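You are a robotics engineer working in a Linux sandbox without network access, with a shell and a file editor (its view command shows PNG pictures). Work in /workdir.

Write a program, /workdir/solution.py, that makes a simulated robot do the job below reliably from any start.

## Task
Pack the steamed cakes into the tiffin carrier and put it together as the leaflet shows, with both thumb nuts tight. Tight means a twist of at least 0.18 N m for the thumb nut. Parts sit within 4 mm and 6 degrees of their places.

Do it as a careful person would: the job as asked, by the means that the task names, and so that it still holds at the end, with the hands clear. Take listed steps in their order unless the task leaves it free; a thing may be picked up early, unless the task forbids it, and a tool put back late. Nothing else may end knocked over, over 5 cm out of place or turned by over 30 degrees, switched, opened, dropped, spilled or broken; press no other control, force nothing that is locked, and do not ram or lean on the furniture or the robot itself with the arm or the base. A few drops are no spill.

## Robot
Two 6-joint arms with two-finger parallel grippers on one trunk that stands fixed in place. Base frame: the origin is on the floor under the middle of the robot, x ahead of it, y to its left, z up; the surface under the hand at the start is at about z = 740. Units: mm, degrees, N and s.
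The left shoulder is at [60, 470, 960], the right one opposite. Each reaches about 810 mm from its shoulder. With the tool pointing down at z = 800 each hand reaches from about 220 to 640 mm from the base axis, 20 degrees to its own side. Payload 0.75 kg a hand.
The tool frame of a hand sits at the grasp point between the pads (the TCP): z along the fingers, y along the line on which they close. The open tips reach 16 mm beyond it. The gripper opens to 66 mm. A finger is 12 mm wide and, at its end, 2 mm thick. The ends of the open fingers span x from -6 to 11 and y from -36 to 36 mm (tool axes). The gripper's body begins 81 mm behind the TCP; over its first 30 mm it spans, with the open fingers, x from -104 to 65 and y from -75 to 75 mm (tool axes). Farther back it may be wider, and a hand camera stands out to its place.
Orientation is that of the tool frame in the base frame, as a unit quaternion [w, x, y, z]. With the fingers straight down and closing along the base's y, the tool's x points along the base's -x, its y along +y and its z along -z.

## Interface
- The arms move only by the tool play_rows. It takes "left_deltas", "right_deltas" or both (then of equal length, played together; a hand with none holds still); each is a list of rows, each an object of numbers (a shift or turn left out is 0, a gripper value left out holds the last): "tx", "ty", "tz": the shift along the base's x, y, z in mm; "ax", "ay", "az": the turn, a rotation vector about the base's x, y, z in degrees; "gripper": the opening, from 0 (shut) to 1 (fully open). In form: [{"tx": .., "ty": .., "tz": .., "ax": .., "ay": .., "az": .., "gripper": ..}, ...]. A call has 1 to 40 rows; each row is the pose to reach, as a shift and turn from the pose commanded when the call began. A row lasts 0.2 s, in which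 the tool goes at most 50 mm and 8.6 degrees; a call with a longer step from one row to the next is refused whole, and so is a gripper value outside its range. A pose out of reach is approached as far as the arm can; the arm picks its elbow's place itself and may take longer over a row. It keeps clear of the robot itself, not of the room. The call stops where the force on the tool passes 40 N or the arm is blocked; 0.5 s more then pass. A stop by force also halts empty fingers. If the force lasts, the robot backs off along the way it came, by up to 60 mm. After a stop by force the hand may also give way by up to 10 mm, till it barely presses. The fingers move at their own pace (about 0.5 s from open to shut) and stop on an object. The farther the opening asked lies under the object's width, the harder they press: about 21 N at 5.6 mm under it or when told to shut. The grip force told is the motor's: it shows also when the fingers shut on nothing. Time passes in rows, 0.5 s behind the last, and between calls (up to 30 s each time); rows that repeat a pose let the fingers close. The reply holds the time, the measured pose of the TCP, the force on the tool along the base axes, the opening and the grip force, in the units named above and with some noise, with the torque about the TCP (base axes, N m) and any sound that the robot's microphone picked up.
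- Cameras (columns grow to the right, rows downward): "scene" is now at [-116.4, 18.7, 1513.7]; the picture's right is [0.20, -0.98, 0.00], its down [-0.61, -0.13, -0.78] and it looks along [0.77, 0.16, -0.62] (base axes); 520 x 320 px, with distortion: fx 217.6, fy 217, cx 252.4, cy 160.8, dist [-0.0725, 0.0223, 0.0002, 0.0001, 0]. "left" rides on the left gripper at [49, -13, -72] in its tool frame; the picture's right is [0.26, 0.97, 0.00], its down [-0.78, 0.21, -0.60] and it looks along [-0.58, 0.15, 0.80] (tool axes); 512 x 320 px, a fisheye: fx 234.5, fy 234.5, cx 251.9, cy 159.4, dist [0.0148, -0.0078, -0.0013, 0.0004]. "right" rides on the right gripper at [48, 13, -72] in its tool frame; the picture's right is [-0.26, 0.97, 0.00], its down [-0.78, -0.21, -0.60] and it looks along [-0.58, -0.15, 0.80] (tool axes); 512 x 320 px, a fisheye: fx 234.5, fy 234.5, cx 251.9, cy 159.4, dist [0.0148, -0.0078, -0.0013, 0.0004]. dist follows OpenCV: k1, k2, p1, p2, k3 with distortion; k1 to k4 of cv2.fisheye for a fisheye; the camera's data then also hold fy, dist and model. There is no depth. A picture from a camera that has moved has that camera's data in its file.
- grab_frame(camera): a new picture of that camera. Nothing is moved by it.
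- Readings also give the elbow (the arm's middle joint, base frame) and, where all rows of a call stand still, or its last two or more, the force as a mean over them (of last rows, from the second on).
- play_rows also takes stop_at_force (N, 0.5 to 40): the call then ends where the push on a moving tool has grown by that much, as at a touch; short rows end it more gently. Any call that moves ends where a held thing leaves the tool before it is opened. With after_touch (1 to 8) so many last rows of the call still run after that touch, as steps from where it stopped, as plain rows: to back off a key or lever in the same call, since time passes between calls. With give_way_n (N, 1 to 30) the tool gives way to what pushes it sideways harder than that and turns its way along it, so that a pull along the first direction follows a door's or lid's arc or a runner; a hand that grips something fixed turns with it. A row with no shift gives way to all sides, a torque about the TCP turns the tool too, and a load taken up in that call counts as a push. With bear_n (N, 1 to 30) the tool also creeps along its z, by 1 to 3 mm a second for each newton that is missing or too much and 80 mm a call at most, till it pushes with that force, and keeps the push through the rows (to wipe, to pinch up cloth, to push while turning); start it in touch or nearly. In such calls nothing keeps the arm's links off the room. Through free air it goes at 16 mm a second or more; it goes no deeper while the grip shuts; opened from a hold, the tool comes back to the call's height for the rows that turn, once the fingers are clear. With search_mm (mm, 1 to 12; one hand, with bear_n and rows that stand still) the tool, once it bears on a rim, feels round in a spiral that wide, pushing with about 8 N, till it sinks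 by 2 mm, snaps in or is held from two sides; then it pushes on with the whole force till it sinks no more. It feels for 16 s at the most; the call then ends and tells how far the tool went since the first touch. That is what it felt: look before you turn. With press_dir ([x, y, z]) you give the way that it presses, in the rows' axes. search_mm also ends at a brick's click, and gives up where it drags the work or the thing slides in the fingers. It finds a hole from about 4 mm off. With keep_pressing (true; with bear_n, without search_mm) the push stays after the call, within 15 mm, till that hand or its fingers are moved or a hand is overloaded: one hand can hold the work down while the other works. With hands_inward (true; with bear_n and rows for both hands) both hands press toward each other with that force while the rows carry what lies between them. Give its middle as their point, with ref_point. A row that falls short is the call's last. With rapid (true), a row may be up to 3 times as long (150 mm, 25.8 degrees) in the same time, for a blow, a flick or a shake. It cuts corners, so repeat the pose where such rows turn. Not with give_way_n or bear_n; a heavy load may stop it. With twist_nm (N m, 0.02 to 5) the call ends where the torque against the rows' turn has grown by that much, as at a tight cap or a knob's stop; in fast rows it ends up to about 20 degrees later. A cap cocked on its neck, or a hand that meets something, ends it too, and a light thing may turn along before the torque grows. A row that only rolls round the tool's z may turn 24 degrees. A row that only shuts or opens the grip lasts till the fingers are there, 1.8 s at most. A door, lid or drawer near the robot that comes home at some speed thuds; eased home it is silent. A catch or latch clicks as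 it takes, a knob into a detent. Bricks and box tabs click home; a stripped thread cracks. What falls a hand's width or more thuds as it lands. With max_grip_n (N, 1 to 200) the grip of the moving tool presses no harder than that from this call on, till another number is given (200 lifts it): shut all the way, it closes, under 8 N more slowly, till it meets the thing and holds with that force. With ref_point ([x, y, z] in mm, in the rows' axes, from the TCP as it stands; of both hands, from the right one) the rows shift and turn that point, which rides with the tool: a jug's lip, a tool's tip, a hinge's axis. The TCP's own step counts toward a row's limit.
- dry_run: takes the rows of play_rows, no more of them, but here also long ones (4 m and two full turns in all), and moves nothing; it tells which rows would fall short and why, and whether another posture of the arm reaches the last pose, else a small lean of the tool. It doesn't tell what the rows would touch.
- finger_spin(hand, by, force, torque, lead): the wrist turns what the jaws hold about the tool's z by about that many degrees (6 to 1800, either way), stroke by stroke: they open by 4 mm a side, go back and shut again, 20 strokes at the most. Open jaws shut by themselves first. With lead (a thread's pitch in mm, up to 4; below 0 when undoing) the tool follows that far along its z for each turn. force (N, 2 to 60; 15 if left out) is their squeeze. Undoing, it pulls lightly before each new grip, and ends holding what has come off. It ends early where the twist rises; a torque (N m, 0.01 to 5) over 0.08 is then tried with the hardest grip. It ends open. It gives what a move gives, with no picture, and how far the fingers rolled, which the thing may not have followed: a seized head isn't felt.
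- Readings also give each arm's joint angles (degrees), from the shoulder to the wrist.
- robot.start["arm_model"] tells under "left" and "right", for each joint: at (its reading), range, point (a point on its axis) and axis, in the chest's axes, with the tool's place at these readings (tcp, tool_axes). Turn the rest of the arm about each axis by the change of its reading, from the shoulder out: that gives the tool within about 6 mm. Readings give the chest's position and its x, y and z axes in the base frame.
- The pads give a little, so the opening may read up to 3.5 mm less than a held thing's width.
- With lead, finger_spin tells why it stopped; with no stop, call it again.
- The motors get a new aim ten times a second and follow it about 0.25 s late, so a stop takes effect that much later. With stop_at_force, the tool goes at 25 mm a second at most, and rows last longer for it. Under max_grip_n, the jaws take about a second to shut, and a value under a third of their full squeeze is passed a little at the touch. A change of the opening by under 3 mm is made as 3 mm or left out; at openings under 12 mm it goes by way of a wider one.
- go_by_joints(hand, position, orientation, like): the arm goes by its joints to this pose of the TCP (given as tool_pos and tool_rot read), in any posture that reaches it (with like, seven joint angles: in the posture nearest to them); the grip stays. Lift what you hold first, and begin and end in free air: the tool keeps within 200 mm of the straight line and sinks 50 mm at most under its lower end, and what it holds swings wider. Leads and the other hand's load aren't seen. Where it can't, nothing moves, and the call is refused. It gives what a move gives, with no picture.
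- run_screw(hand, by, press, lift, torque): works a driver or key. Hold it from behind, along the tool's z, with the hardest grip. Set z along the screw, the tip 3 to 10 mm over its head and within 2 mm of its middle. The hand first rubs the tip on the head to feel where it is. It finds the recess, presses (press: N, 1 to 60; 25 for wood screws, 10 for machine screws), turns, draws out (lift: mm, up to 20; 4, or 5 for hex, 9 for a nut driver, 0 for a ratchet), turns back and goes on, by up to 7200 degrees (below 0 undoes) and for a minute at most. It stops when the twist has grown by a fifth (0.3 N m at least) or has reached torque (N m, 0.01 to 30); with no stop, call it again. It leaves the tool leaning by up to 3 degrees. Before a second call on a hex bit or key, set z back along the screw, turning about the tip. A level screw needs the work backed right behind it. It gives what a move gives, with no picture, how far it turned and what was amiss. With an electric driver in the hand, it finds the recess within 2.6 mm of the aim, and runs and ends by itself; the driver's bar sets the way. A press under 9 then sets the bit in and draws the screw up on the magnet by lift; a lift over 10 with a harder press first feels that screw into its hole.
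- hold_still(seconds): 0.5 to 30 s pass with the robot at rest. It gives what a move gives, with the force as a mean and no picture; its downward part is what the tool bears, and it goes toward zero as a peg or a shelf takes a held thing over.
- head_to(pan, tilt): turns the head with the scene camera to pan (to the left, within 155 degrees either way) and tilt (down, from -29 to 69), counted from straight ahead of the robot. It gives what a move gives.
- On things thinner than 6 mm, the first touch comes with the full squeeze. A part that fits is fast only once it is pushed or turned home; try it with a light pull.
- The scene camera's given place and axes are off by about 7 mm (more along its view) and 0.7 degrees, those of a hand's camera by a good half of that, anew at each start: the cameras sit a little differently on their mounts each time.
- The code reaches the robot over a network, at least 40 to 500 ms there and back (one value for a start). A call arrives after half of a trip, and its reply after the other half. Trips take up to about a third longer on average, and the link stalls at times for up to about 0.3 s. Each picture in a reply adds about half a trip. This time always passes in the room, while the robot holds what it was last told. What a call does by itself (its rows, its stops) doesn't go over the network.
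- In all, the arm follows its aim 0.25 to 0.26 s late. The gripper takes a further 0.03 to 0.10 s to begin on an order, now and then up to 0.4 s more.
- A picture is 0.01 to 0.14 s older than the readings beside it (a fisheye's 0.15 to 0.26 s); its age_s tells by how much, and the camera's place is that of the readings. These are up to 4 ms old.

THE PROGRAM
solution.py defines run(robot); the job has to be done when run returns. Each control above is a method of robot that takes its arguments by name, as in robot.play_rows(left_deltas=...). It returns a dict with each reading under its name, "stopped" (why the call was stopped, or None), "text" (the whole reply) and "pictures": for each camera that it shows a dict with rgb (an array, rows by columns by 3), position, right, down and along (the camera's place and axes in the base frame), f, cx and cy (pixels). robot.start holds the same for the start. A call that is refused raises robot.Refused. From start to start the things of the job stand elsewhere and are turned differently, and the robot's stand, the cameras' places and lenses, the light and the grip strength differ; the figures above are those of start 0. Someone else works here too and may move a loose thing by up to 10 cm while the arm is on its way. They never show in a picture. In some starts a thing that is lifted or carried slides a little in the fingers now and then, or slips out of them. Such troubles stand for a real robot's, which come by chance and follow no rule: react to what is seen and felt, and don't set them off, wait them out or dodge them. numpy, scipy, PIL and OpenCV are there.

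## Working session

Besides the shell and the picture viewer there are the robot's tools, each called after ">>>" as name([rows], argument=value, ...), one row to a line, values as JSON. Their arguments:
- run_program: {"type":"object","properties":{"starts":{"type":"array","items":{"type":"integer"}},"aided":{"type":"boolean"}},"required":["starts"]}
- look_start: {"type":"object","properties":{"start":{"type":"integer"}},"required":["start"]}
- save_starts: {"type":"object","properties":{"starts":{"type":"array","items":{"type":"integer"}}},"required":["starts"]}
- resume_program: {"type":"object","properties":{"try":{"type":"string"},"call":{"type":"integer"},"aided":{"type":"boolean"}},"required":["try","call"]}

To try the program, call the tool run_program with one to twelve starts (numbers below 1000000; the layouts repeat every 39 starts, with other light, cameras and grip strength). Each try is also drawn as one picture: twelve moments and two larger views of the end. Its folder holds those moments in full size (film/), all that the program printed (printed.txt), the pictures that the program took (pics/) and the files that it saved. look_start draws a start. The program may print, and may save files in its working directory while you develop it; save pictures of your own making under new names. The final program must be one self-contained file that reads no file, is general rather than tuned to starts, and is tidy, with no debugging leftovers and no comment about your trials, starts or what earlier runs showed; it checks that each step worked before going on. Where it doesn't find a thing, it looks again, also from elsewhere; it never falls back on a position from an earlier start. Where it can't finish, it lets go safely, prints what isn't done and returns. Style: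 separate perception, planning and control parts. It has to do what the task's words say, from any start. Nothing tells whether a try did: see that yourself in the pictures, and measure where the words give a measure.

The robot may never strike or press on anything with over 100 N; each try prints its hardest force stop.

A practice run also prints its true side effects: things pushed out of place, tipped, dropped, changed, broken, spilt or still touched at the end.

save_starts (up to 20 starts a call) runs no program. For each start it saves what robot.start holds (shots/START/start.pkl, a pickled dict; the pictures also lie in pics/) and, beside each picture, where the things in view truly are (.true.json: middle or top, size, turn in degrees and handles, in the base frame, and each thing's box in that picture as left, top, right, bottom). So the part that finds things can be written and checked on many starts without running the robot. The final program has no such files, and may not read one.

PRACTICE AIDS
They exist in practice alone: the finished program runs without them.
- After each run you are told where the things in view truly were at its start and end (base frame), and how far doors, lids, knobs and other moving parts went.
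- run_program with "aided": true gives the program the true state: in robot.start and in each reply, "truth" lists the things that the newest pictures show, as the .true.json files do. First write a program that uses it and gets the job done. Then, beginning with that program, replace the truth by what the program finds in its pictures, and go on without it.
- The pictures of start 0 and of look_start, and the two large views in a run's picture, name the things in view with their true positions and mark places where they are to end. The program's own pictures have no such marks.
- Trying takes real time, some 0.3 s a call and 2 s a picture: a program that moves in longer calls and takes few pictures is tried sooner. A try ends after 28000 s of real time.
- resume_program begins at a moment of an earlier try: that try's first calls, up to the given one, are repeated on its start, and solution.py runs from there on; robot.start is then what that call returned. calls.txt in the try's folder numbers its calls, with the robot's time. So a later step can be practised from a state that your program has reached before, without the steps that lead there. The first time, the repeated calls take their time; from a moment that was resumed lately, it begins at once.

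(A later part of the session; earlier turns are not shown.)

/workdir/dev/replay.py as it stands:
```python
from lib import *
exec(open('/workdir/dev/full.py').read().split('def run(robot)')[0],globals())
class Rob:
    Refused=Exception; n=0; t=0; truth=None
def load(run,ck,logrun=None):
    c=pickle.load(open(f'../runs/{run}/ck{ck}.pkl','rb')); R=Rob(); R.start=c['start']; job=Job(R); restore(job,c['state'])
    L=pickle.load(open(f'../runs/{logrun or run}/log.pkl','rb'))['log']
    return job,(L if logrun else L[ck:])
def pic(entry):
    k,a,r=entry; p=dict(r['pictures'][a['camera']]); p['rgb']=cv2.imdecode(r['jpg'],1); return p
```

```bash
cd /workdir; cat src/d_view.py src/e_belief.py
```

```text
# ======================================================================================
# Perception: pictures, and fitting the shapes to them
# ======================================================================================

MEAN_COLOUR = np.array([entry[:3] for entry in COLOURS.values()], float)
COLOUR_SPREAD = [entry[3] for entry in COLOURS.values()]
MISFIT = 9.0
BOARD_OUTWARDS = {MATERIAL[name] for name in ("board", "board side", "table")}      # numbered in this order


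def camera_pose(picture):
    """Where the robot reads its camera to be; z runs along the view."""
    axes = np.column_stack([picture[name] for name in ("right", "down", "along")])
    return pose(picture["position"], Rotation.from_matrix(axes).as_matrix())


class View:
    """One picture with its lens, and the estimated pose of the camera that took it."""

    def __init__(self, picture, camera):
        self.raw = np.asarray(picture["rgb"], np.float32)
        self.image = self.raw
        self.focal = np.array([picture["f"], picture.get("fy", picture["f"])])
        self.middle = np.array([picture["cx"], picture["cy"]])
        self.fisheye = picture.get("model") == "fisheye"
        dist = np.r_[picture.get("dist", []), np.zeros(5)]
        self.dist = dist[:4] if self.fisheye else dist[[0, 1, 4]]
        self.camera = camera
        self.grid = np.dstack(np.meshgrid(*map(np.arange, self.raw.shape[1::-1])))
        self.free = np.ones(self.raw.shape[:2], bool)
        self.misfits = {}

    @property
    def pose(self):
        return self.camera.pose

    def warmth(self):
        """How much redder than blue each pixel is; this tells the wooden table from the board in any light."""
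        smooth = cv2.GaussianBlur(self.raw, (0, 0), 1)
        return (smooth[..., 0] - smooth[..., 2]) / (smooth.sum(2) + 30)

    def bent(self, x):
        return x * (1 + sum(k * x ** (2 * i + 2) for i, k in enumerate(self.dist)))

    def project_local(self, points):
        side = np.maximum(np.hypot(points[..., 0], points[..., 1]), 1e-9)
        angle = np.minimum(np.arctan2(side, points[..., 2]), 1.45 if self.fisheye else 1.15)
        radius = self.bent(angle if self.fisheye else np.tan(angle))
        return points[..., :2] * (radius / side)[..., None] * self.focal + self.middle

    def project(self, points):
        return self.project_local(apply(inverse(self.pose), points))

    def rays(self, pixels):
        """Directions in the base frame."""
        flat = (np.asarray(pixels, float) - self.middle) / self.focal
        radius = np.maximum(norm(flat, axis=-1), 1e-9)
        x = radius.copy()
        for _ in range(8):
            x += radius - self.bent(x)
        angle = x if self.fisheye else np.arctan(x)
        local = np.concatenate([flat * (np.sin(angle) / radius)[..., None], np.cos(angle)[..., None]], -1)
        return local @ self.pose[:3, :3].T

    def on_plane(self, pixels, z):
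        rays = self.rays(pixels)
        return self.pose[:3, 3] + rays * ((z - self.pose[2, 3]) / np.minimum(rays[..., 2:], -1e-3))

    def inside(self, pixels, margin=2):
        size = np.array(self.raw.shape[1::-1])
        ok = ((pixels >= margin) & (pixels <= size - 1 - margin)).all(-1)
        return ok & (norm(pixels - self.middle, axis=-1) < 250 - margin) if self.fisheye else ok

    def shows(self, pixels, margin=2):
        """Whether the pixels lie in the picture and clear of the robot."""
        ok = self.inside(pixels, margin)
        index = np.where(ok[..., None], np.rint(pixels), 0).astype(int)
        return ok & self.free[index[..., 1], index[..., 0]]

    def sample(self, pixels, image=None):
        image = self.image if image is None else image
        flat = pixels.reshape(-1, 2).astype(np.float32)
        padded = np.vstack([flat, np.zeros((256 - len(flat) % 256, 2), np.float32)]).reshape(-1, 256, 2)
        values = cv2.remap(image, padded, None, cv2.INTER_LINEAR, borderMode=cv2.BORDER_REPLICATE)
        return values.reshape((-1,) + image.shape[2:])[:len(flat)].reshape(pixels.shape[:-1] + image.shape[2:])

    def misfit(self, material):
        """How badly the colour of each pixel suits a material, from 0 to MISFIT."""
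        if material not in self.misfits:
            colour, spread = MEAN_COLOUR[material], COLOUR_SPREAD[material]
            along = np.maximum(self.image @ np.float32(unit(colour)), 1)
            off = np.maximum((self.image ** 2).sum(2) - along ** 2, 0)
            hue = off / (((0.04 + 0.08 * spread) * along) ** 2 + 16)
            shade = (np.log(along / norm(colour)) / (spread + 0.15)) ** 2
            self.misfits[material] = np.minimum(hue + shade, 3 if material == MATERIAL["unknown"] else MISFIT)
        return self.misfits[material]

    def misfit_at(self, pixels, materials):
        """The same for an array of pixels, with one material for each entry along its last axis."""
        result = np.zeros(pixels.shape[:-1])
        for material in np.unique(materials):
            these = materials == material
            result[..., these] = self.sample(pixels[..., these, :], self.misfit(material))
        return result

    def hide(self, outlines, margin):
        """Marks the pixels behind some convex bodies, each given by points on it."""
        covered = np.zeros(self.free.shape, np.uint8)
        for points in outlines:
            local = apply(inverse(self.pose), points)
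            if (local[:, 2] > 0).sum() > 2:
                pixels = np.rint(self.project_local(local[local[:, 2] > 0])).astype(np.int32)
                cv2.fillConvexPoly(covered, cv2.convexHull(pixels), 1)
        self.free &= cv2.dilate(covered, np.ones((2 * margin + 1,) * 2, np.uint8)) == 0


def cast(things, eye, rays):
    """Per ray: the distance to the first thing, that thing's index and the material."""
    depth = np.full(len(rays), np.inf)
    owner = np.full(len(rays), -1)
    material = np.full(len(rays), MATERIAL["unknown"])
    for index, thing in enumerate(things):
        at = thing.pose
        local_eye, local_rays = apply(inverse(at), eye), rays @ at[:3, :3]
        for solid in thing.solids:
            to_centre = solid.centre - local_eye
            grazing = to_centre @ to_centre - solid.reach ** 2
            near = np.flatnonzero(local_rays @ to_centre > (np.sqrt(grazing) if grazing > 0 else -np.inf))
            if len(near):
                distance, hit = solid.cast(local_eye, local_rays[near])
                first = distance < depth[near]
                near = near[first]
                depth[near], owner[near], material[near] = distance[first], index, hit[first]
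    return depth, owner, material


def visible_edges(view, things, chosen, spacing=3.0):
    """Edge points of the chosen things that should show, with the materials on both sides."""
    eye = view.pose[:3, 3]
    parts = []
    for thing in chosen:
        index, at = things.index(thing), thing.pose
        edges = [solid.edges(apply(inverse(at), eye)) for solid in thing.solids]
        piece = np.repeat(np.arange(len(edges)), [len(points) for points, _ in edges])
        local, steps = (np.vstack(part) for part in zip(*edges))
        pixels = view.project(apply(at, local))
        tangent = view.project(apply(at, local + steps)) - pixels
        travelled = np.cumsum(np.minimum(norm(tangent, axis=1), spacing)) // spacing
        keep = np.flatnonzero((np.diff(travelled, prepend=-1) > 0) & view.shows(pixels, 4))
        parts.append((np.full(len(keep), index), 20 * index + piece[keep], local[keep], pixels[keep],
                      unit(tangent[keep] @ [[0, 1], [-1, 0]]), norm(apply(at, local[keep]) - eye, axis=1)))
    owner, piece, local, pixels, normal, distance = (np.concatenate(part) for part in zip(*parts))
    probes = pixels + np.array([-0.9, 0.9, -3.2, 3.2])[:, None, None] * normal
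    depth, hit, material = (a.reshape(4, -1) for a in cast(things, eye, view.rays(probes.reshape(-1, 2))))
    depth, mine, slack = depth[:2] - distance, hit[:2] == owner, 3 + 0.035 * distance
    keep = (mine & (np.abs(depth) < 3 * slack)).any(0) & (material[0] != material[1])
    keep &= (depth.max(0) > -0.4 * slack) & (mine | (depth > -0.3 * slack)).all(0) & (depth.min(0) > -3 * slack)
    shades = np.einsum("knc,nc->kn", MEAN_COLOUR[material], CONTRAST[material[0], material[1]])
    keep &= np.maximum(shades[0] - shades[2], shades[3] - shades[1]) <= 0.7 * (shades[1] - shades[0])
    return dict(owner=owner[keep], piece=piece[keep], local=local[keep], pixels=pixels[keep], normal=normal[keep],
                material=material[:2].T[keep])


def match_edges(view, edges, reach):
    """Finds each edge along its normal; gives the offsets and how clear the finds are."""
    offsets = np.arange(-reach - 2, reach + 2.1, 0.5)
    normal = edges["normal"]
    tangent = normal @ [[0, 1], [-1, 0]]
    line = edges["pixels"][:, None] + offsets[:, None] * normal[:, None]
    profile = sum(view.sample(line + k * tangent[:, None]) for k in (-1, 0, 1)) / 3
    step = (profile[:, 6:] + profile[:, 5:-1] + profile[:, 4:-2]
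            - profile[:, 2:-4] - profile[:, 1:-5] - profile[:, :-6]) / 3
    offsets, line = offsets[3:-3], line[:, 3:-3]
    first, second = edges["material"].T
    expected = CONTRAST[first, second]
    signed = np.einsum("nlc,nc->nl", step, expected)
    strength = np.where(expected.any(1)[:, None], signed, norm(step, axis=2)) * view.shows(line, 3)
    inner = strength[:, 1:-1]
    peak = (inner >= strength[:, :-2]) & (inner > strength[:, 2:]) & (inner > 5)
    score = np.where(peak, np.sqrt(np.abs(inner)) * np.exp(-0.5 * (offsets[1:-1] / (0.7 * reach)) ** 2), 0)
    rows, best = np.arange(len(score)), score.argmax(1) + 1
    before, at, after = (strength[rows, best + k] for k in (-1, 0, 1))
    fine = 0.25 * (before - after) / np.minimum(before - 2 * at + after, -1e-6)
    return offsets[best] + np.clip(fine, -0.5, 0.5), np.where(score.max(1) > 0, np.clip(at / 30, 0, 1), 0)


def contrast_table():
    """For each pair of materials, the colour direction that tells them apart best."""
    scatter = [np.outer(colour, colour) * spread ** 2 + np.eye(3) * 14 ** 2 for *colour, spread in COLOURS.values()]
    table = np.zeros((len(scatter), len(scatter), 3))
    for i, j in itertools.permutations(range(len(scatter)), 2):
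        if MATERIAL["unknown"] not in (i, j) or MATERIAL["robot"] in (i, j):
            both = scatter[i] + scatter[j]
            table[i, j] = unit(np.linalg.solve(0.25 * both + np.eye(3) * 15 ** 2, MEAN_COLOUR[j] - MEAN_COLOUR[i]))
    return table


CONTRAST = contrast_table()


def edge_maps(view, edges, reach):
    """For each edge point, a map of how much the picture around it looks like that edge."""
    smooth = cv2.GaussianBlur(view.image, (0, 0), 0.8)
    slopes = np.dstack([cv2.Sobel(smooth, cv2.CV_32F, 1, 0), cv2.Sobel(smooth, cv2.CV_32F, 0, 1)]) / 8
    slopes /= norm(slopes, axis=2, keepdims=True) + 4
    seen = view.shows(view.grid)
    padded = np.pad(slopes * seen[..., None], ((reach, reach), (reach, reach), (0, 0)))
    hidden = np.pad(~seen, reach, constant_values=True)
    warmth, maps = np.pad(view.warmth, reach + 5, mode="edge"), []
    for (u, v), normal, pair in zip(np.rint(edges["pixels"]).astype(int), edges["normal"], edges["material"]):
        window = np.s_[v:v + 2 * reach + 1, u:u + 2 * reach + 1]
        across = padded[window][..., :3] * np.float32(normal[0]) + padded[window][..., 3:] * np.float32(normal[1])
        expected = CONTRAST[tuple(pair)].astype(np.float32)
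        likeness = np.maximum(across @ expected, 0) ** 2 if expected.any() else 0.6 * (across ** 2).sum(2)
        if set(pair) <= BOARD_OUTWARDS:
            du, dv = np.rint(5 * normal * np.sign(pair[1] - pair[0])).astype(int)
            inside, outside = (warmth[5 + s * dv:, 5 + s * du:][window] for s in SIDES)
            likeness = likeness * np.clip((outside - inside) / 0.06, 0, 1)
        maps.append(np.where(hidden[window], 0.12, likeness))
    return np.array(maps, np.float32)


class Node:
    """Something whose pose is estimated: it rides on a parent, or stands in the room if that is None."""

    solids = ()

    def __init__(self, local, parent=None):
        self.local, self.parent, self.slot = local, parent, None

    @property
    def pose(self):
        return self.local if self.parent is None else self.parent.pose @ self.local

    @property
    def place(self):
        return self.pose[:3, 3]

    def nudged(self, local, step):
        return moved(local, step)

    def effect(self):
        """How a small step of the node, in its parent's axes, moves it in the room."""
        return np.eye(6) if self.parent is None else np.kron(np.eye(2), self.parent.pose[:3, :3])

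    def rides_on(self, other):
        """Whether this is the other node, or moves with it."""
        return self is other or self.parent is not None and self.parent.rides_on(other)


class Thing(Node):
    """The board, the table, a cake or a part of the carrier."""

    def __init__(self, kind):
        super().__init__(np.eye(4))
        self.kind, self.family, self.found = kind, kind.split()[-1], False
        self.small = self.family in ("cake", "nut")
        self.failures, self.rests = 0, []   # how often a move of it went wrong, and where it was parked upright
        self.askew = False                  # it may sit crooked in the fingers, and is to be gripped anew

    @property
    def held(self):
        return self.parent is not None and not isinstance(self.parent, Thing)

    @property
    def solids(self):
        variants = TIPPED_SOLIDS if tilt_of(self.pose) > 38 else HELD_SOLIDS if self.held else SOLIDS
        return variants.get(self.kind, SOLIDS[self.kind])

    @property
    def hold(self):
        """The name of the grip for it; a handle that lies on its side is stood up by a leg."""
        sideways = abs(self.local[1, 0]) > 0.7 if self.held else tilt_of(self.pose) > 45
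        return "leg" if self.family == "handle" and sideways else self.family

    def spread(self, across, up=0.0, tilt=0.0, yaw=0.0):
        """Steps for Belief.loosen; a round thing gets none about its own axis."""
        steps = np.diag(np.array([across, across, up, tilt, tilt, tilt if self.small else yaw], float))
        if self.small:
            steps[3:, 3:] -= tilt * np.outer(self.local[:3, 2], self.local[:3, 2])
        return steps


class Linkage(Node):
    """An arm's tool, known from the readings and the estimated errors of the six joint angles."""

    def __init__(self, chain):
        super().__init__(np.zeros(6))
        self.chain, self.joints, self.read = chain, None, None
        self.known = None, None, None

    @property
    def pose(self):
        if self.known[0] is not self.local or self.known[1] is not self.read:
            change = self.chain.tool(self.joints + self.local) @ inverse(self.chain.tool(self.joints))
            self.known = self.local, self.read, change @ self.read
        return self.known[2]

    def nudged(self, local, step):
        return local + step

    def effect(self):
        return self.chain.jacobian(self.joints + self.local)


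class Belief:
    """The nodes and the joint covariance of their errors, six numbers each: a Kalman filter."""

    def __init__(self):
        self.nodes = []
        self.covariance = np.zeros((0, 0))

    def add(self, node, spread):
        self.covariance = np.pad(self.covariance, (0, 6))
        node.slot = slice(6 * len(self.nodes), 6 * len(self.nodes) + 6)
        self.nodes.append(node)
        self.loosen(node, spread)
        return node

    def loosen(self, node, spread):
        """Adds doubt: six standard deviations of the node's own step, or a matrix of such steps."""
        modes = np.diag(spread) if np.ndim(spread) == 1 else spread
        self.covariance[node.slot, node.slot] += modes @ modes.T

    def fade(self, node, share):
        """Keeps only a share of what the node's error has in common with its past."""
        self.covariance[node.slot] *= share
        self.covariance[:, node.slot] *= share

    def relax(self, node, home, spread, share):
        """Lets a node that wanders about a home pose keep only a share of its offset."""
        node.local = moved(home, share * step_between(home, node.local))
        self.fade(node, share)
        self.loosen(node, spread * np.sqrt(1 - share ** 2))

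    def put(self, node, local, spread, parent=None):
        """Starts afresh on a node's pose."""
        node.local, node.parent = local, parent
        self.fade(node, 0)
        self.loosen(node, spread)

    def slope(self, node):
        """How the errors of all nodes move this one in the room."""
        result = np.zeros((6, len(self.covariance))) if node.parent is None else self.carried(node.parent, node.place)
        result[:, node.slot] = node.effect()
        return result

    def carried(self, node, point):
        """How the errors move a point that rides on the node."""
        return carry_matrix(point - node.place) @ self.slope(node)

    def attach(self, node, parent):
        """Lets the node ride on another parent from now on, where it is."""
        at, slope = node.pose, self.slope(node)
        node.parent = parent
        node.local = at if parent is None else inverse(parent.pose) @ at
        change = np.eye(len(self.covariance))
        change[node.slot] = node.effect().T @ (slope if parent is None else slope - self.carried(parent, at[:3, 3]))
        self.covariance = change @ self.covariance @ change.T

    def saved(self):
        return [node.local for node in self.nodes], self.covariance.copy()

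    def restore(self, saved, steps=None):
        self.covariance = saved[1].copy()
        for node, local in zip(self.nodes, saved[0]):
            node.local = local if steps is None else node.nudged(local, steps[node.slot])


class Fit:
    """Corrects the belief by one picture, matching the edges of the chosen things.

    The other things only hide what lies behind them.
    """

    EDGES_PER_PIECE = 60    # the errors along one solid's edges do not average out beyond so many

    def __init__(self, belief, view, things, chosen):
        self.belief, self.view, self.things, self.chosen = belief, view, list(things), list(chosen)
        self.before = belief.saved()
        self.modes = root_of(belief.covariance)
        self.x = np.zeros(self.modes.shape[1])
        self.spread = np.eye(len(self.x))
        self.edges, self.good = None, None

    def set(self, x):
        self.x = x
        self.belief.restore(self.before, self.modes @ x)

    def slopes(self, edges):
        """How each mode of the belief moves each edge point in the picture."""
        result = np.zeros((len(edges["owner"]), 2, len(self.x)))
        camera = self.view.camera
        for index in np.unique(edges["owner"]):
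            thing, mine = self.things[index], edges["owner"] == index
            points = apply(thing.pose, edges["local"][mine])
            gains = (self.view.project(points[:, None] + 0.01 * np.eye(3)) - edges["pixels"][mine, None]) * 100
            gains = gains.transpose(0, 2, 1)
            gains = np.dstack([gains, np.radians(np.cross((points - thing.place)[:, None], gains))])
            result[mine] = gains @ ((self.belief.slope(thing) - self.belief.carried(camera, thing.place)) @ self.modes)
        return result

    def search(self, particles=800):
        """Looks for the best match anywhere within the belief's doubt."""
        edges = visible_edges(self.view, self.things, self.chosen)
        if len(edges["owner"]) < 8:
            return self
        edges = {key: value[::len(value) // 300 + 1] for key, value in edges.items()}
        slopes = self.slopes(edges)
        reach = int(min(2.5 * np.percentile(norm(slopes, axis=2), 80), 45))
        if reach < 3:
            return self
        count, reach = len(slopes), max(reach, 6)
        stiffness, axes = np.linalg.eigh(np.einsum("nik,nil->kl", slopes, slopes) / count)
        main = np.flatnonzero(stiffness > min(0.5, stiffness[-1] / 2))[-9:]
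        stiffness, axes = stiffness[main], axes[:, main]
        slopes = (slopes @ axes).reshape(2 * count, -1)
        maps, rng = edge_maps(self.view, edges, reach), np.random.default_rng(0)
        crowd = np.vstack([np.zeros(len(main)), 1.2 * rng.normal(size=(3 * particles, len(main)))])
        for blur in [b for b in (7, 5, 4, 3, 2, 1.5, 1, 0.7) if b <= 0.4 * reach]:
            size = 2 * int(0.6 * blur) + 1
            stack = cv2.dilate(maps.reshape(-1, maps.shape[2]), np.ones((size, size), np.uint8))
            stack = cv2.GaussianBlur(stack, (0, 0), 0.5 * blur).reshape(maps.shape)
            stride = 1 / np.sqrt(stiffness / (0.5 * blur) ** 2 + 6)
            for _ in range(3):
                at = np.clip(np.rint(slopes @ crowd.T).astype(int) + reach, 0, 2 * reach)
                score = stack[np.arange(count)[:, None], at[1::2], at[::2]].mean(0)
                best = crowd[np.argsort(0.002 * ((crowd + self.x @ axes) ** 2).sum(1) - score)[:particles // 16]]
                crowd = np.repeat(best, 15, 0)
                crowd = np.vstack([best, crowd + stride * rng.normal(size=crowd.shape)])
        self.set(self.x + axes @ crowd[0])
        return self

    def refine(self, slack=1):
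        """Pulls the edges onto the picture's, paying less and less heed to strays; slack is for an uneven outline."""
        for reach in slack * np.array([4, 3, 2, 2]):
            edges = visible_edges(self.view, self.things, self.chosen)
            offset, clearness = match_edges(self.view, edges, reach)
            slopes = np.einsum("ni,nik->nk", edges["normal"], self.slopes(edges))
            share = 1 / (1 + np.bincount(edges["piece"])[edges["piece"]] / self.EDGES_PER_PIECE)
            step = np.zeros(len(self.x))
            for scale in (0.6 * reach, 0.4 * reach, 0.3 * reach):
                weight = 2 * share * clearness / (slack * (1 + ((offset - slopes @ step) / scale) ** 2)) ** 2
                self.spread = np.linalg.inv(slopes.T * weight @ slopes + np.eye(len(step)))
                step = self.spread @ (slopes.T @ (weight * offset) - self.x)
            self.set(self.x + step)
            self.edges, self.good = edges, (clearness > 0.25) & (np.abs(offset - slopes @ step) < 1.3 * slack)
        return self

    def support(self, *things):
        """How many edge points of these things should show, and which share of them was found."""
        mine = np.isin(self.edges["owner"], [self.things.index(thing) for thing in things])
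        return mine.sum(), self.good[mine].sum() / max(mine.sum(), 1)

    def keep(self):
        self.set(self.x)
        self.belief.covariance = self.modes @ self.spread @ self.modes.T

    def undo(self):
        self.belief.restore(self.before)
```

```bash
cd /workdir; cat dev/t44.py; cat dev/t40.py; cat dev/full.py; cat dev/debug.py; cat dev/mk.sh
```

```text
# share of yaw-telling edges in the frame's tracked looks
from rp import *
import replay as _r; _r.LOUD=False; _r.DRAW=False; import lib as _l; _l.LOUD=False; _l.DRAW=False
_l.print=lambda *a,**k: None
sup=Fit.support; cur={}
def support(self,*things):
    r=sup(self,*things)
    if cur.get('on') and things[0].kind=='frame':
        mine=np.isin(self.edges['owner'],[self.things.index(t) for t in things])
        out=[]
        for names in (('steel',),('steel','wood','knob','thread','hole')):
            k=mine&np.isin(self.edges['material'],[MATERIAL[x] for x in names]).any(1); out+=[k.sum(),round(self.good[k].mean(),2) if k.any() else 1]
        print(run_,cur['R'].n,len(things),cur['held'],r[0],round(r[1],2),*out,flush=True)
    return r
Fit.support=support
tr=Scene.track
def track(self,view,thing,focus):
    cur.update(on=True,R=self.rig.robot,held=getattr(self.rig.left.held,'family','-')); tr(self,view,thing,focus); cur['on']=False
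Scene.track=track
for run_ in sys.argv[1:]:
    try: rerun(run_,5000)
    except IndexError: pass
# perception-only replay of 033_start1029's ending
from lib import *
import lib
lib.DRAW=False; lib.LOUD=True
D='/workdir/runs/033_start1029/pics'
def getpic(n):
    f=glob.glob(f'{D}/{n:03d}_*.png')[0]; p=json.load(open(f[:-4]+'.json')); p['rgb']=cv2.imread(f)[...,::-1].copy(); return f.split('_')[-1][:-4],p
R=Still(1029); R.n=0; R.t=0; R.truth=None
job=Job(R); sc=job.scene; b=job.rig.belief; L=job.rig.left
sc.find_board(R.start['pictures']['scene'])
for arm in job.rig.arms: sc.find_mount(arm,R.start['pictures'][arm.name])
for arm in job.rig.arms: sc.look(arm,picture=R.start['pictures'][arm.name])
def goto(n,gap=None):
    name,p=getpic(n); arm=L if name=='left' else job.rig.right
    at=camera_pose(p)@inverse(arm.told_mount); q=arm.chain.joints(at); x=Rotation.from_matrix(at[:3,:3]).as_quat()
    arm.update({name+'_joint angles':np.insert(q,2,0),name+'_tool_pos':at[:3,3],name+'_tool_rot':[x[3],*x[:3]],name+'_finger_gap':gap or arm.gap}); R.n=n
    return arm,p
for n in (3,6,8,11,13,16,18,21,23,26,28):
    arm,p=goto(n); sc.look(arm,picture=p)
print('frame',show(sc.frame.pose),'board',show(sc.board.pose), L.linkage.local)
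fr=sc.frame; T={t.kind:t for t in sc.stock}; nuts=sc.stock[-2:]
b.put(fr,flat_pose(477,240,749,-102),fr.spread(5,yaw=4))
for k in PANS+('cover','handle'):
    b.put(T[k],pose(LEVELS[k]*UP),T[k].spread(1,.6,1,.6),fr); T[k].found=True
for t in sc.stock:
    if t.family=='cake': b.put(t,pose((0,0,4)),np.zeros(6),T["green pan"]); t.found=True
b.put(nuts[0],pose((-SPAN,0,LEVELS['nut'])),nuts[0].spread(.5,1),fr); nuts[0].found=True
b.put(nuts[1],pose((0,0,6)),np.zeros(6),T["green pan"]); nuts[1].found=True
ims=[]
def see(n,gap,*focus,draw=True):
    arm,p=goto(n,gap); sc.look(arm,*focus,picture=p)
    print('    frame',show(fr.pose),'err',L.linkage.local,'hand',step_between(np.eye(4),L.hand.local),{t.kind:(int(c),round(float(s),2)) for t,(c,s) in sc.seen.items() if 0<c<1e9})
    if draw:
        im=overlay(sc.last,sc.things,1); cv2.putText(im,str(n),(5,20),0,0.7,(0,255,255),2); ims.append(im)
if __name__=='__main__':
    for n in (427,429,452,473,495,517,538,543): see(n,33,fr,draw=n>530)
    for n,g in ((548,46),(550,46),(559,46),(561,46),(564,46),(566,46),(568,46),(570,46),(574,25),(576,25),(581,33),(583,46),(586,46),(592,25),(594,25),(599,33),(602,46),(609,25),(612,25),(617,33),(619,46),(624,25)): see(n,g,draw=n in(561,564,594,599,619,624))
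    b.put(nuts[1],pose((0,0,NUT_GRASP_HEIGHT),about(0,180)),nuts[1].spread(1.2,1.2,2,2),L.hand); nuts[1].found=True
    for n in (626,628,630,636): see(n,25,fr,nuts[1])
    sheet(ims,3)
Job.TIME_LIMIT=2200
_run=run
RESUME=globals().get('RESUME')
def snapshot(job):
    b=job.rig.belief; ix=lambda n:None if n is None else b.nodes.index(n)
    return dict(saved=b.saved(),parents=[ix(n.parent) for n in b.nodes],found=[(t.found,t.failures,t.rests,t.askew) for t in job.scene.stock],fitted=[ix(t) for t in job.fitted],gains=job.scene.gains,
      arms=[(a.aim,ix(a.held),a.told_mount,a.linkage.joints,a.linkage.read,a.gap,a.chain.shoulder) for a in job.rig.arms])
def restore(job,d):
    b=job.rig.belief; nd=lambda i:None if i is None else b.nodes[i]
    b.restore(d['saved']); job.fitted=[nd(i) for i in d['fitted']]; job.scene.gains=d['gains']
    for n,p in zip(b.nodes,d['parents']): n.parent=nd(p)
    for t,f in zip(job.scene.stock,d['found']): t.found,t.failures,t.rests,t.askew=(*f,[],False)[:4]
    for a,x in zip(job.rig.arms,d['arms']): a.aim,h,a.told_mount,a.linkage.joints,a.linkage.read,a.gap,_=x; a.held=nd(h)
def run(robot):
    global LOGF
    import traceback,builtins,base64,zlib
    LOGF=open('log.txt','w'); R=Tap(robot); t0=time.time(); ck=None
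    if RESUME:
        ck=pickle.loads(zlib.decompress(base64.b64decode(RESUME))); R.n=ck['n']; R.t=R.start['time_s']
        R.start={**ck['start'],**{k:v for k,v in R.start.items() if k!='pictures'}}
    def both(*a):
        log('PRINT',*a); builtins.print(*[str(x)[:150] for x in a])
        if str(a[0]).startswith('Stopped'): log(traceback.format_exc())
    globals()['print']=lambda *a,**k: builtins.print(*a,**k) if k else both(*a)
    st=Job.steps
    def mark(job,i):
        s={k:v for k,v in R.start.items() if k not in('truth','text')}; s['pictures']={c:{y:w for y,w in p.items() if y!='rgb'} for c,p in s['pictures'].items()}
        pickle.dump(dict(n=R.n,step=i,start=s,state=snapshot(job)),open(f'ck{R.n}.pkl','wb'))
    def steps(self):
        globals()['MARK2']=lambda job:mark(job,99)
        if ck: restore(self,ck['state'])
        if ck and 'experiment' in globals(): yield 'experiment',lambda:experiment(self,R); return
        for i,(w,f) in enumerate(st(self)):
            if not ck or i>=ck['step']: yield w,(lambda i=i,w=w,f=f:(log(f'== {w} [{R.n}] t={R.t:.0f}'),globals().update(MARK=lambda:mark(self,i)),mark(self,i),f()))
    Job.steps=steps
    for cls,name in((Hands,'fit'),(Nutting,'__enter__')): wrapm(cls,name,before=lambda self,*a,name=name,**k:(log(f'  -- {name} [{R.n}]'),globals().get('MARK',int)()))
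    try: _run(R)
    except Exception: print(traceback.format_exc()[-900:])
    finally: R.save(); print(f'robot {R.t:.0f}s real {time.time()-t0:.0f}s cpu {time.process_time():.0f}s calls {R.n}',*HIST)


# ---------------- dev only ----------------
import pickle, time
np.set_printoptions(linewidth=220,suppress=True,precision=1)
KIND=lambda n:n.replace('tiffin ','').replace('steamed ','').replace('carrying ','').replace('thumb ','').replace('black work ','')
DRAW=True; LOUD=False; LOGF=None
def log(*a):
    if LOGF: print(*a,file=LOGF,flush=True)
    elif LOUD: print(*a)
class Tap:
    """records calls"""
    def __init__(s,robot): s._r=robot; s.start=robot.start; s.Refused=robot.Refused; s.log=[]; s.reply={}; s.n=0; s.truth=robot.start.get('truth'); s.t=0
    def __getattr__(s,k):
        if k.startswith('__'): raise AttributeError(k)
        f=getattr(s._r,k)
        def g(**a):
            r=f(**a); s.n+=1; s.truth=r.get('truth') or s.truth; s.t=r.get('time_s',s.t)
            s.log.append((k,a,{x:({c:{y:w for y,w in p.items() if y!='rgb'} for c,p in v.items()} if x=='pictures' else v) for x,v in r.items()}))
            if k!='grab_frame': s.reply=r
            if k=='grab_frame': s.log[-1][2]['jpg']=cv2.imencode('.png',r['pictures'][a['camera']]['rgb'])[1]
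            if r.get('stopped'): log(f'  [{s.n}] stopped:',r['stopped'])
            for l in r.get('text','').split('\n'):
                if l.startswith('heard'): log(f'  [{s.n}] SOUND',l)
            return r
        return g
    def save(s): pickle.dump(dict(start=s.start,log=s.log),open('log.pkl','wb'))
def overlay(view,things,scale=2):
    im=cv2.resize(np.clip(view.raw,0,255).astype(np.uint8)[...,::-1],None,fx=scale,fy=scale,interpolation=cv2.INTER_CUBIC)
    e=visible_edges(view,things,[t for t in things if t.kind!='table']); off,cl=match_edges(view,e,2)
    for p,o,c in zip(e['pixels'],off,cl):
        cv2.circle(im,tuple(np.rint(((p+.5)*scale-.5)*4).astype(int)),int(scale*1.6),(0,255,0) if c>.25 and abs(o)<1.3 else (0,0,255),-1,cv2.LINE_AA,2)
    return im
def show(p): return f'{p[:3,3]} yaw {yaw_of(p):.1f} tilt {tilt_of(p):.1f}'
def middle(t): return apply(t.pose,[0,0,(SKINS[t.kind][:,2].max())/2]) if t.kind in SKINS else t.place
def versus(t,truth):
    c=[x for x in truth or [] if KIND(x['name'])==t.kind]
    if not c: return ''
    x=min(c,key=lambda x:norm(middle(t)-x['centre']))
    return f"true{np.round(middle(t)-x['centre']).astype(int)} tilt {tilt_of(t.pose):.0f}/{x.get('tilt',0)}"+('' if t.small else f" dyaw {wrap(yaw_of(t.pose)-x['yaw'],180):.0f}")
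_hv=Scene.hand_view
def hand_view(self,*a): self.last=_hv(self,*a); return self.last
Scene.hand_view=hand_view
_look=Scene.correct
def look(self,view,focus):
    t0=time.process_time(); had=self.things; r=_look(self,view,focus); R=self.rig.robot; n=R.n
    if DRAW: cv2.imwrite(f'o{n:04d}.jpg',overlay(self.last,self.things),[1,85])
    bad=[(t.kind,int(c),round(float(s),2)) for t,(c,s) in self.seen.items() if 12<c<1e9 and s<.45 and t not in focus]
    log(f'  [{n}] t={R.t:.0f} look {time.process_time()-t0:.1f}s',*[f'{t.kind} {self.seen[t][0]:.0f} {self.seen[t][1]:.2f} {versus(t,R.truth)};' for t in focus if t in self.seen],'BAD '+str(bad) if bad else '')
    for t in self.things:
        if t not in had or self.seen.get(t,(0,))[0]>1e9: log('     FOUND',t.kind,show(t.pose),versus(t,R.truth))
    return r
Scene.correct=look
HIST=[]
SHORT=lambda t:''.join(w[0] for w in t.kind.split()) if ' ' in t.kind else t.kind[:3]
def wrapm(cls,name,after=None,before=None):
    f=getattr(cls,name)
    def g(self,*a,**k):
        if before: before(self,*a,**k)
        t0=time.process_time(); r=f(self,*a,**k)
        if after: after(self,r,time.process_time()-t0,*a,**k)
        return r
    setattr(cls,name,g)
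def _tr(self,r,dt,thing,seat=None,keep_out=None):
    if r is None: log('  PLAN none',thing.kind); return
    at=steady_pose(thing)@r.grasp; to=r.goal@(r.grasp if r.arm.held or not thing.small else Hands.unspun(r.grasp))
    log(f'  PLAN {thing.kind} {show(thing.pose)} {r.arm.name} {"held" if r.arm.held else "pick"} -> {"seat" if r.seat else "park"} {show(r.goal)} cost {r.cost:.1f} lean {180-tilt_of(at):.0f}>{180-tilt_of(to):.0f} ({dt:.1f}s)')
    if r.arm.held and (not r.seat or r.cost>8): HIST.append(f'{SHORT(thing)}{"" if r.seat else "/"+r.arm.name[0]}:{r.cost:.0f}')
wrapm(Planner,'transfer',_tr)
def _si(self,r,dt,fixed,wanted=None):
    if wanted and dt<.5 and norm(step_between(self.scene.frame.pose,r[0]))<1: return
    d=step_between(self.scene.frame.pose,r[0]); reach=norm(apply(r[0],[(s*SPAN,0,0) for s in SIDES])[:,:2]-self.fitter.chain.shoulder[:2],axis=1)
    log(f'  SITE {show(r[0])} move {d[[0,1,5]]} reach {reach} blockers {[t.kind for t in r[1]]} ({dt:.1f}s)')
    if not r[1]: HIST.append(f'haul({d[0]:.0f},{d[1]:.0f},{d[5]:.0f})' if d.any() and norm(d)>1 else f'reach{reach.max():.0f}')
wrapm(Planner,'site',_si)
wrapm(Hands,'thread',lambda self,r,dt,arm,*a: log('   THREADED'))
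def _ns(self,r,dt,angle,step,twist):
    if r[1] or r[2] or step<10: log(f'   STROKE {r[0]:.0f} stop {r[1]} aside {r[2]} twist {twist:.2f} q6 {self.arm.linkage.joints[5]}',[(x['centre'][2],x['yaw']) for x in self.hands.rig.robot.truth or [] if 'nut' in x['name'] and x['centre'][2]>900])
wrapm(Nutting,'stroke',_ns)
wrapm(Nutting,'watch',lambda self,r,dt,*a: log(f'     nut {self.nut.local[:3,3]-self.seat.local[:3,3]} in tool {apply(inverse(self.arm.pose),self.nut.place+9.5*UP)} frame {show(self.scene.frame.pose)}'))
wrapm(Arm,'settle',lambda self,r,dt,target,*a,**k: log('   settled',step_between(target,self.pose)))

def _sr(self,r,dt,thing,seat): log(f'   SITS {thing.kind} off {thing.local[:3,3]-seat.local[:3,3]} tilt {tilt_of(thing.local):.1f}',versus(thing,self.rig.robot.truth))
wrapm(Job,'check_seat',_sr)
def _tk(self,r,dt,arm,thing,grasp,opening): log(f'   TAKE {thing.kind} {r} gap {arm.gap}')
wrapm(Hands,'take',_tk)
def _ch(self,r,dt,arm,*o):
    t=arm.held; log(f'     in hand {t.local[:3,3]} axis {t.local[:3,2]*57.3} gap {arm.gap}'+(f' rel {show(inverse(self.scene.frame.pose)@t.pose)} F {self.rig.robot.reply.get(arm.name+"_ft_force")}' if o else ''))
wrapm(Hands,'check_hold',_ch)
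#!/bin/bash
cd /workdir; cat src/*.py "$@" > solution.py
```

```bash
cd /workdir; cat /tmp/t44a.txt /tmp/t44b.txt | awk '$5>150' | sort -k8,8n | head -50; echo; cat /tmp/t44a.txt /tmp/t44b.txt | awk '$5>150' | sort -k10,10n | head -20; cat /tmp/t44a.txt /tmp/t44b.txt | awk '{print $1}' | uniq -c
```

```text
031_start236 525 13 nut 157 0.87 19 0.26 51 0.61
031_start257 705 13 - 253 0.67 82 0.3 143 0.5
031_start260 481 13 nut 217 0.61 101 0.3 157 0.47
031_start236 592 13 - 152 0.79 28 0.32 60 0.53
031_start265 606 13 - 278 0.71 97 0.34 173 0.62
031_start265 585 13 - 261 0.72 77 0.36 157 0.65
031_start236 687 13 - 160 0.74 41 0.39 69 0.52
031_start265 564 13 - 279 0.67 84 0.39 164 0.59
031_start237 35 1 - 210 0.85 10 0.4 176 0.86
031_start260 483 13 nut 204 0.68 95 0.4 136 0.53
031_start257 578 13 - 273 0.66 122 0.41 198 0.56
031_start265 611 13 - 184 0.79 54 0.41 84 0.57
031_start257 620 13 - 298 0.68 126 0.42 212 0.59
031_start257 641 13 - 266 0.69 98 0.42 181 0.6
031_start265 615 13 - 191 0.73 69 0.42 114 0.57
031_start257 710 13 - 246 0.74 84 0.43 137 0.56
031_start265 543 13 - 312 0.7 105 0.43 189 0.57
031_start237 349 12 nut 307 0.73 101 0.44 178 0.65
031_start237 55 1 - 208 0.86 9 0.44 183 0.86
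031_start237 30 1 pan 154 0.83 11 0.45 139 0.81
031_start237 47 1 pan 173 0.8 11 0.45 162 0.83
031_start257 599 13 - 286 0.72 113 0.45 196 0.6
031_start237 337 12 nut 294 0.73 90 0.46 175 0.7
031_start265 654 13 - 164 0.85 34 0.47 64 0.62
031_start260 488 13 nut 192 0.72 79 0.48 109 0.53
031_start236 652 13 - 213 0.68 82 0.49 116 0.53
031_start257 650 13 - 189 0.77 78 0.49 101 0.57
031_start237 344 12 nut 338 0.75 125 0.5 216 0.69
031_start237 45 1 pan 168 0.83 12 0.5 159 0.86
031_start236 682 13 - 195 0.72 81 0.52 108 0.55
031_start257 673 13 - 262 0.71 91 0.52 147 0.67
031_start237 43 1 pan 170 0.79 13 0.54 162 0.81
031_start257 668 13 - 275 0.73 96 0.54 161 0.69
031_start236 624 13 - 205 0.79 73 0.55 104 0.62
031_start257 663 13 - 192 0.8 78 0.56 103 0.63
031_start236 629 13 - 210 0.78 77 0.57 110 0.65
031_start265 285 9 - 803 0.72 164 0.57 297 0.73
031_start265 634 13 - 210 0.81 80 0.57 110 0.65
031_start265 664 13 - 201 0.81 77 0.57 108 0.67
031_start236 226 7 pan 237 0.66 60 0.58 181 0.76
031_start236 634 13 - 201 0.79 71 0.58 104 0.65
031_start236 672 13 - 200 0.74 71 0.58 107 0.62
031_start236 677 13 - 205 0.75 76 0.58 111 0.63
031_start236 718 13 - 192 0.79 76 0.58 103 0.63
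031_start237 342 12 nut 335 0.79 116 0.58 206 0.72
031_start257 656 13 - 215 0.8 89 0.58 120 0.66
031_start236 554 13 - 307 0.62 108 0.59 209 0.67
031_start237 160 4 - 207 0.62 44 0.59 159 0.57
031_start236 575 13 - 284 0.66 87 0.6 187 0.69
031_start236 604 13 - 216 0.77 83 0.6 118 0.65

031_start237 203 6 cake 487 0.87 4 1.0 34 0.35
031_start260 481 13 nut 217 0.61 101 0.3 157 0.47
031_start257 705 13 - 253 0.67 82 0.3 143 0.5
031_start236 687 13 - 160 0.74 41 0.39 69 0.52
031_start236 592 13 - 152 0.79 28 0.32 60 0.53
031_start236 652 13 - 213 0.68 82 0.49 116 0.53
031_start260 483 13 nut 204 0.68 95 0.4 136 0.53
031_start260 488 13 nut 192 0.72 79 0.48 109 0.53
031_start236 682 13 - 195 0.72 81 0.52 108 0.55
031_start257 578 13 - 273 0.66 122 0.41 198 0.56
031_start257 710 13 - 246 0.74 84 0.43 137 0.56
031_start237 160 4 - 207 0.62 44 0.59 159 0.57
031_start257 650 13 - 189 0.77 78 0.49 101 0.57
031_start265 543 13 - 312 0.7 105 0.43 189 0.57
031_start265 611 13 - 184 0.79 54 0.41 84 0.57
031_start265 615 13 - 191 0.73 69 0.42 114 0.57
031_start265 617 13 - 221 0.75 80 0.64 117 0.57
031_start257 620 13 - 298 0.68 126 0.42 212 0.59
031_start265 564 13 - 279 0.67 84 0.39 164 0.59
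031_start237 205 6 cake 572 0.75 57 0.63 65 0.6
    104 031_start236
    101 031_start237
     98 031_start243
     18 031_start247
     94 031_start257
    107 031_start260
    100 031_start265
```

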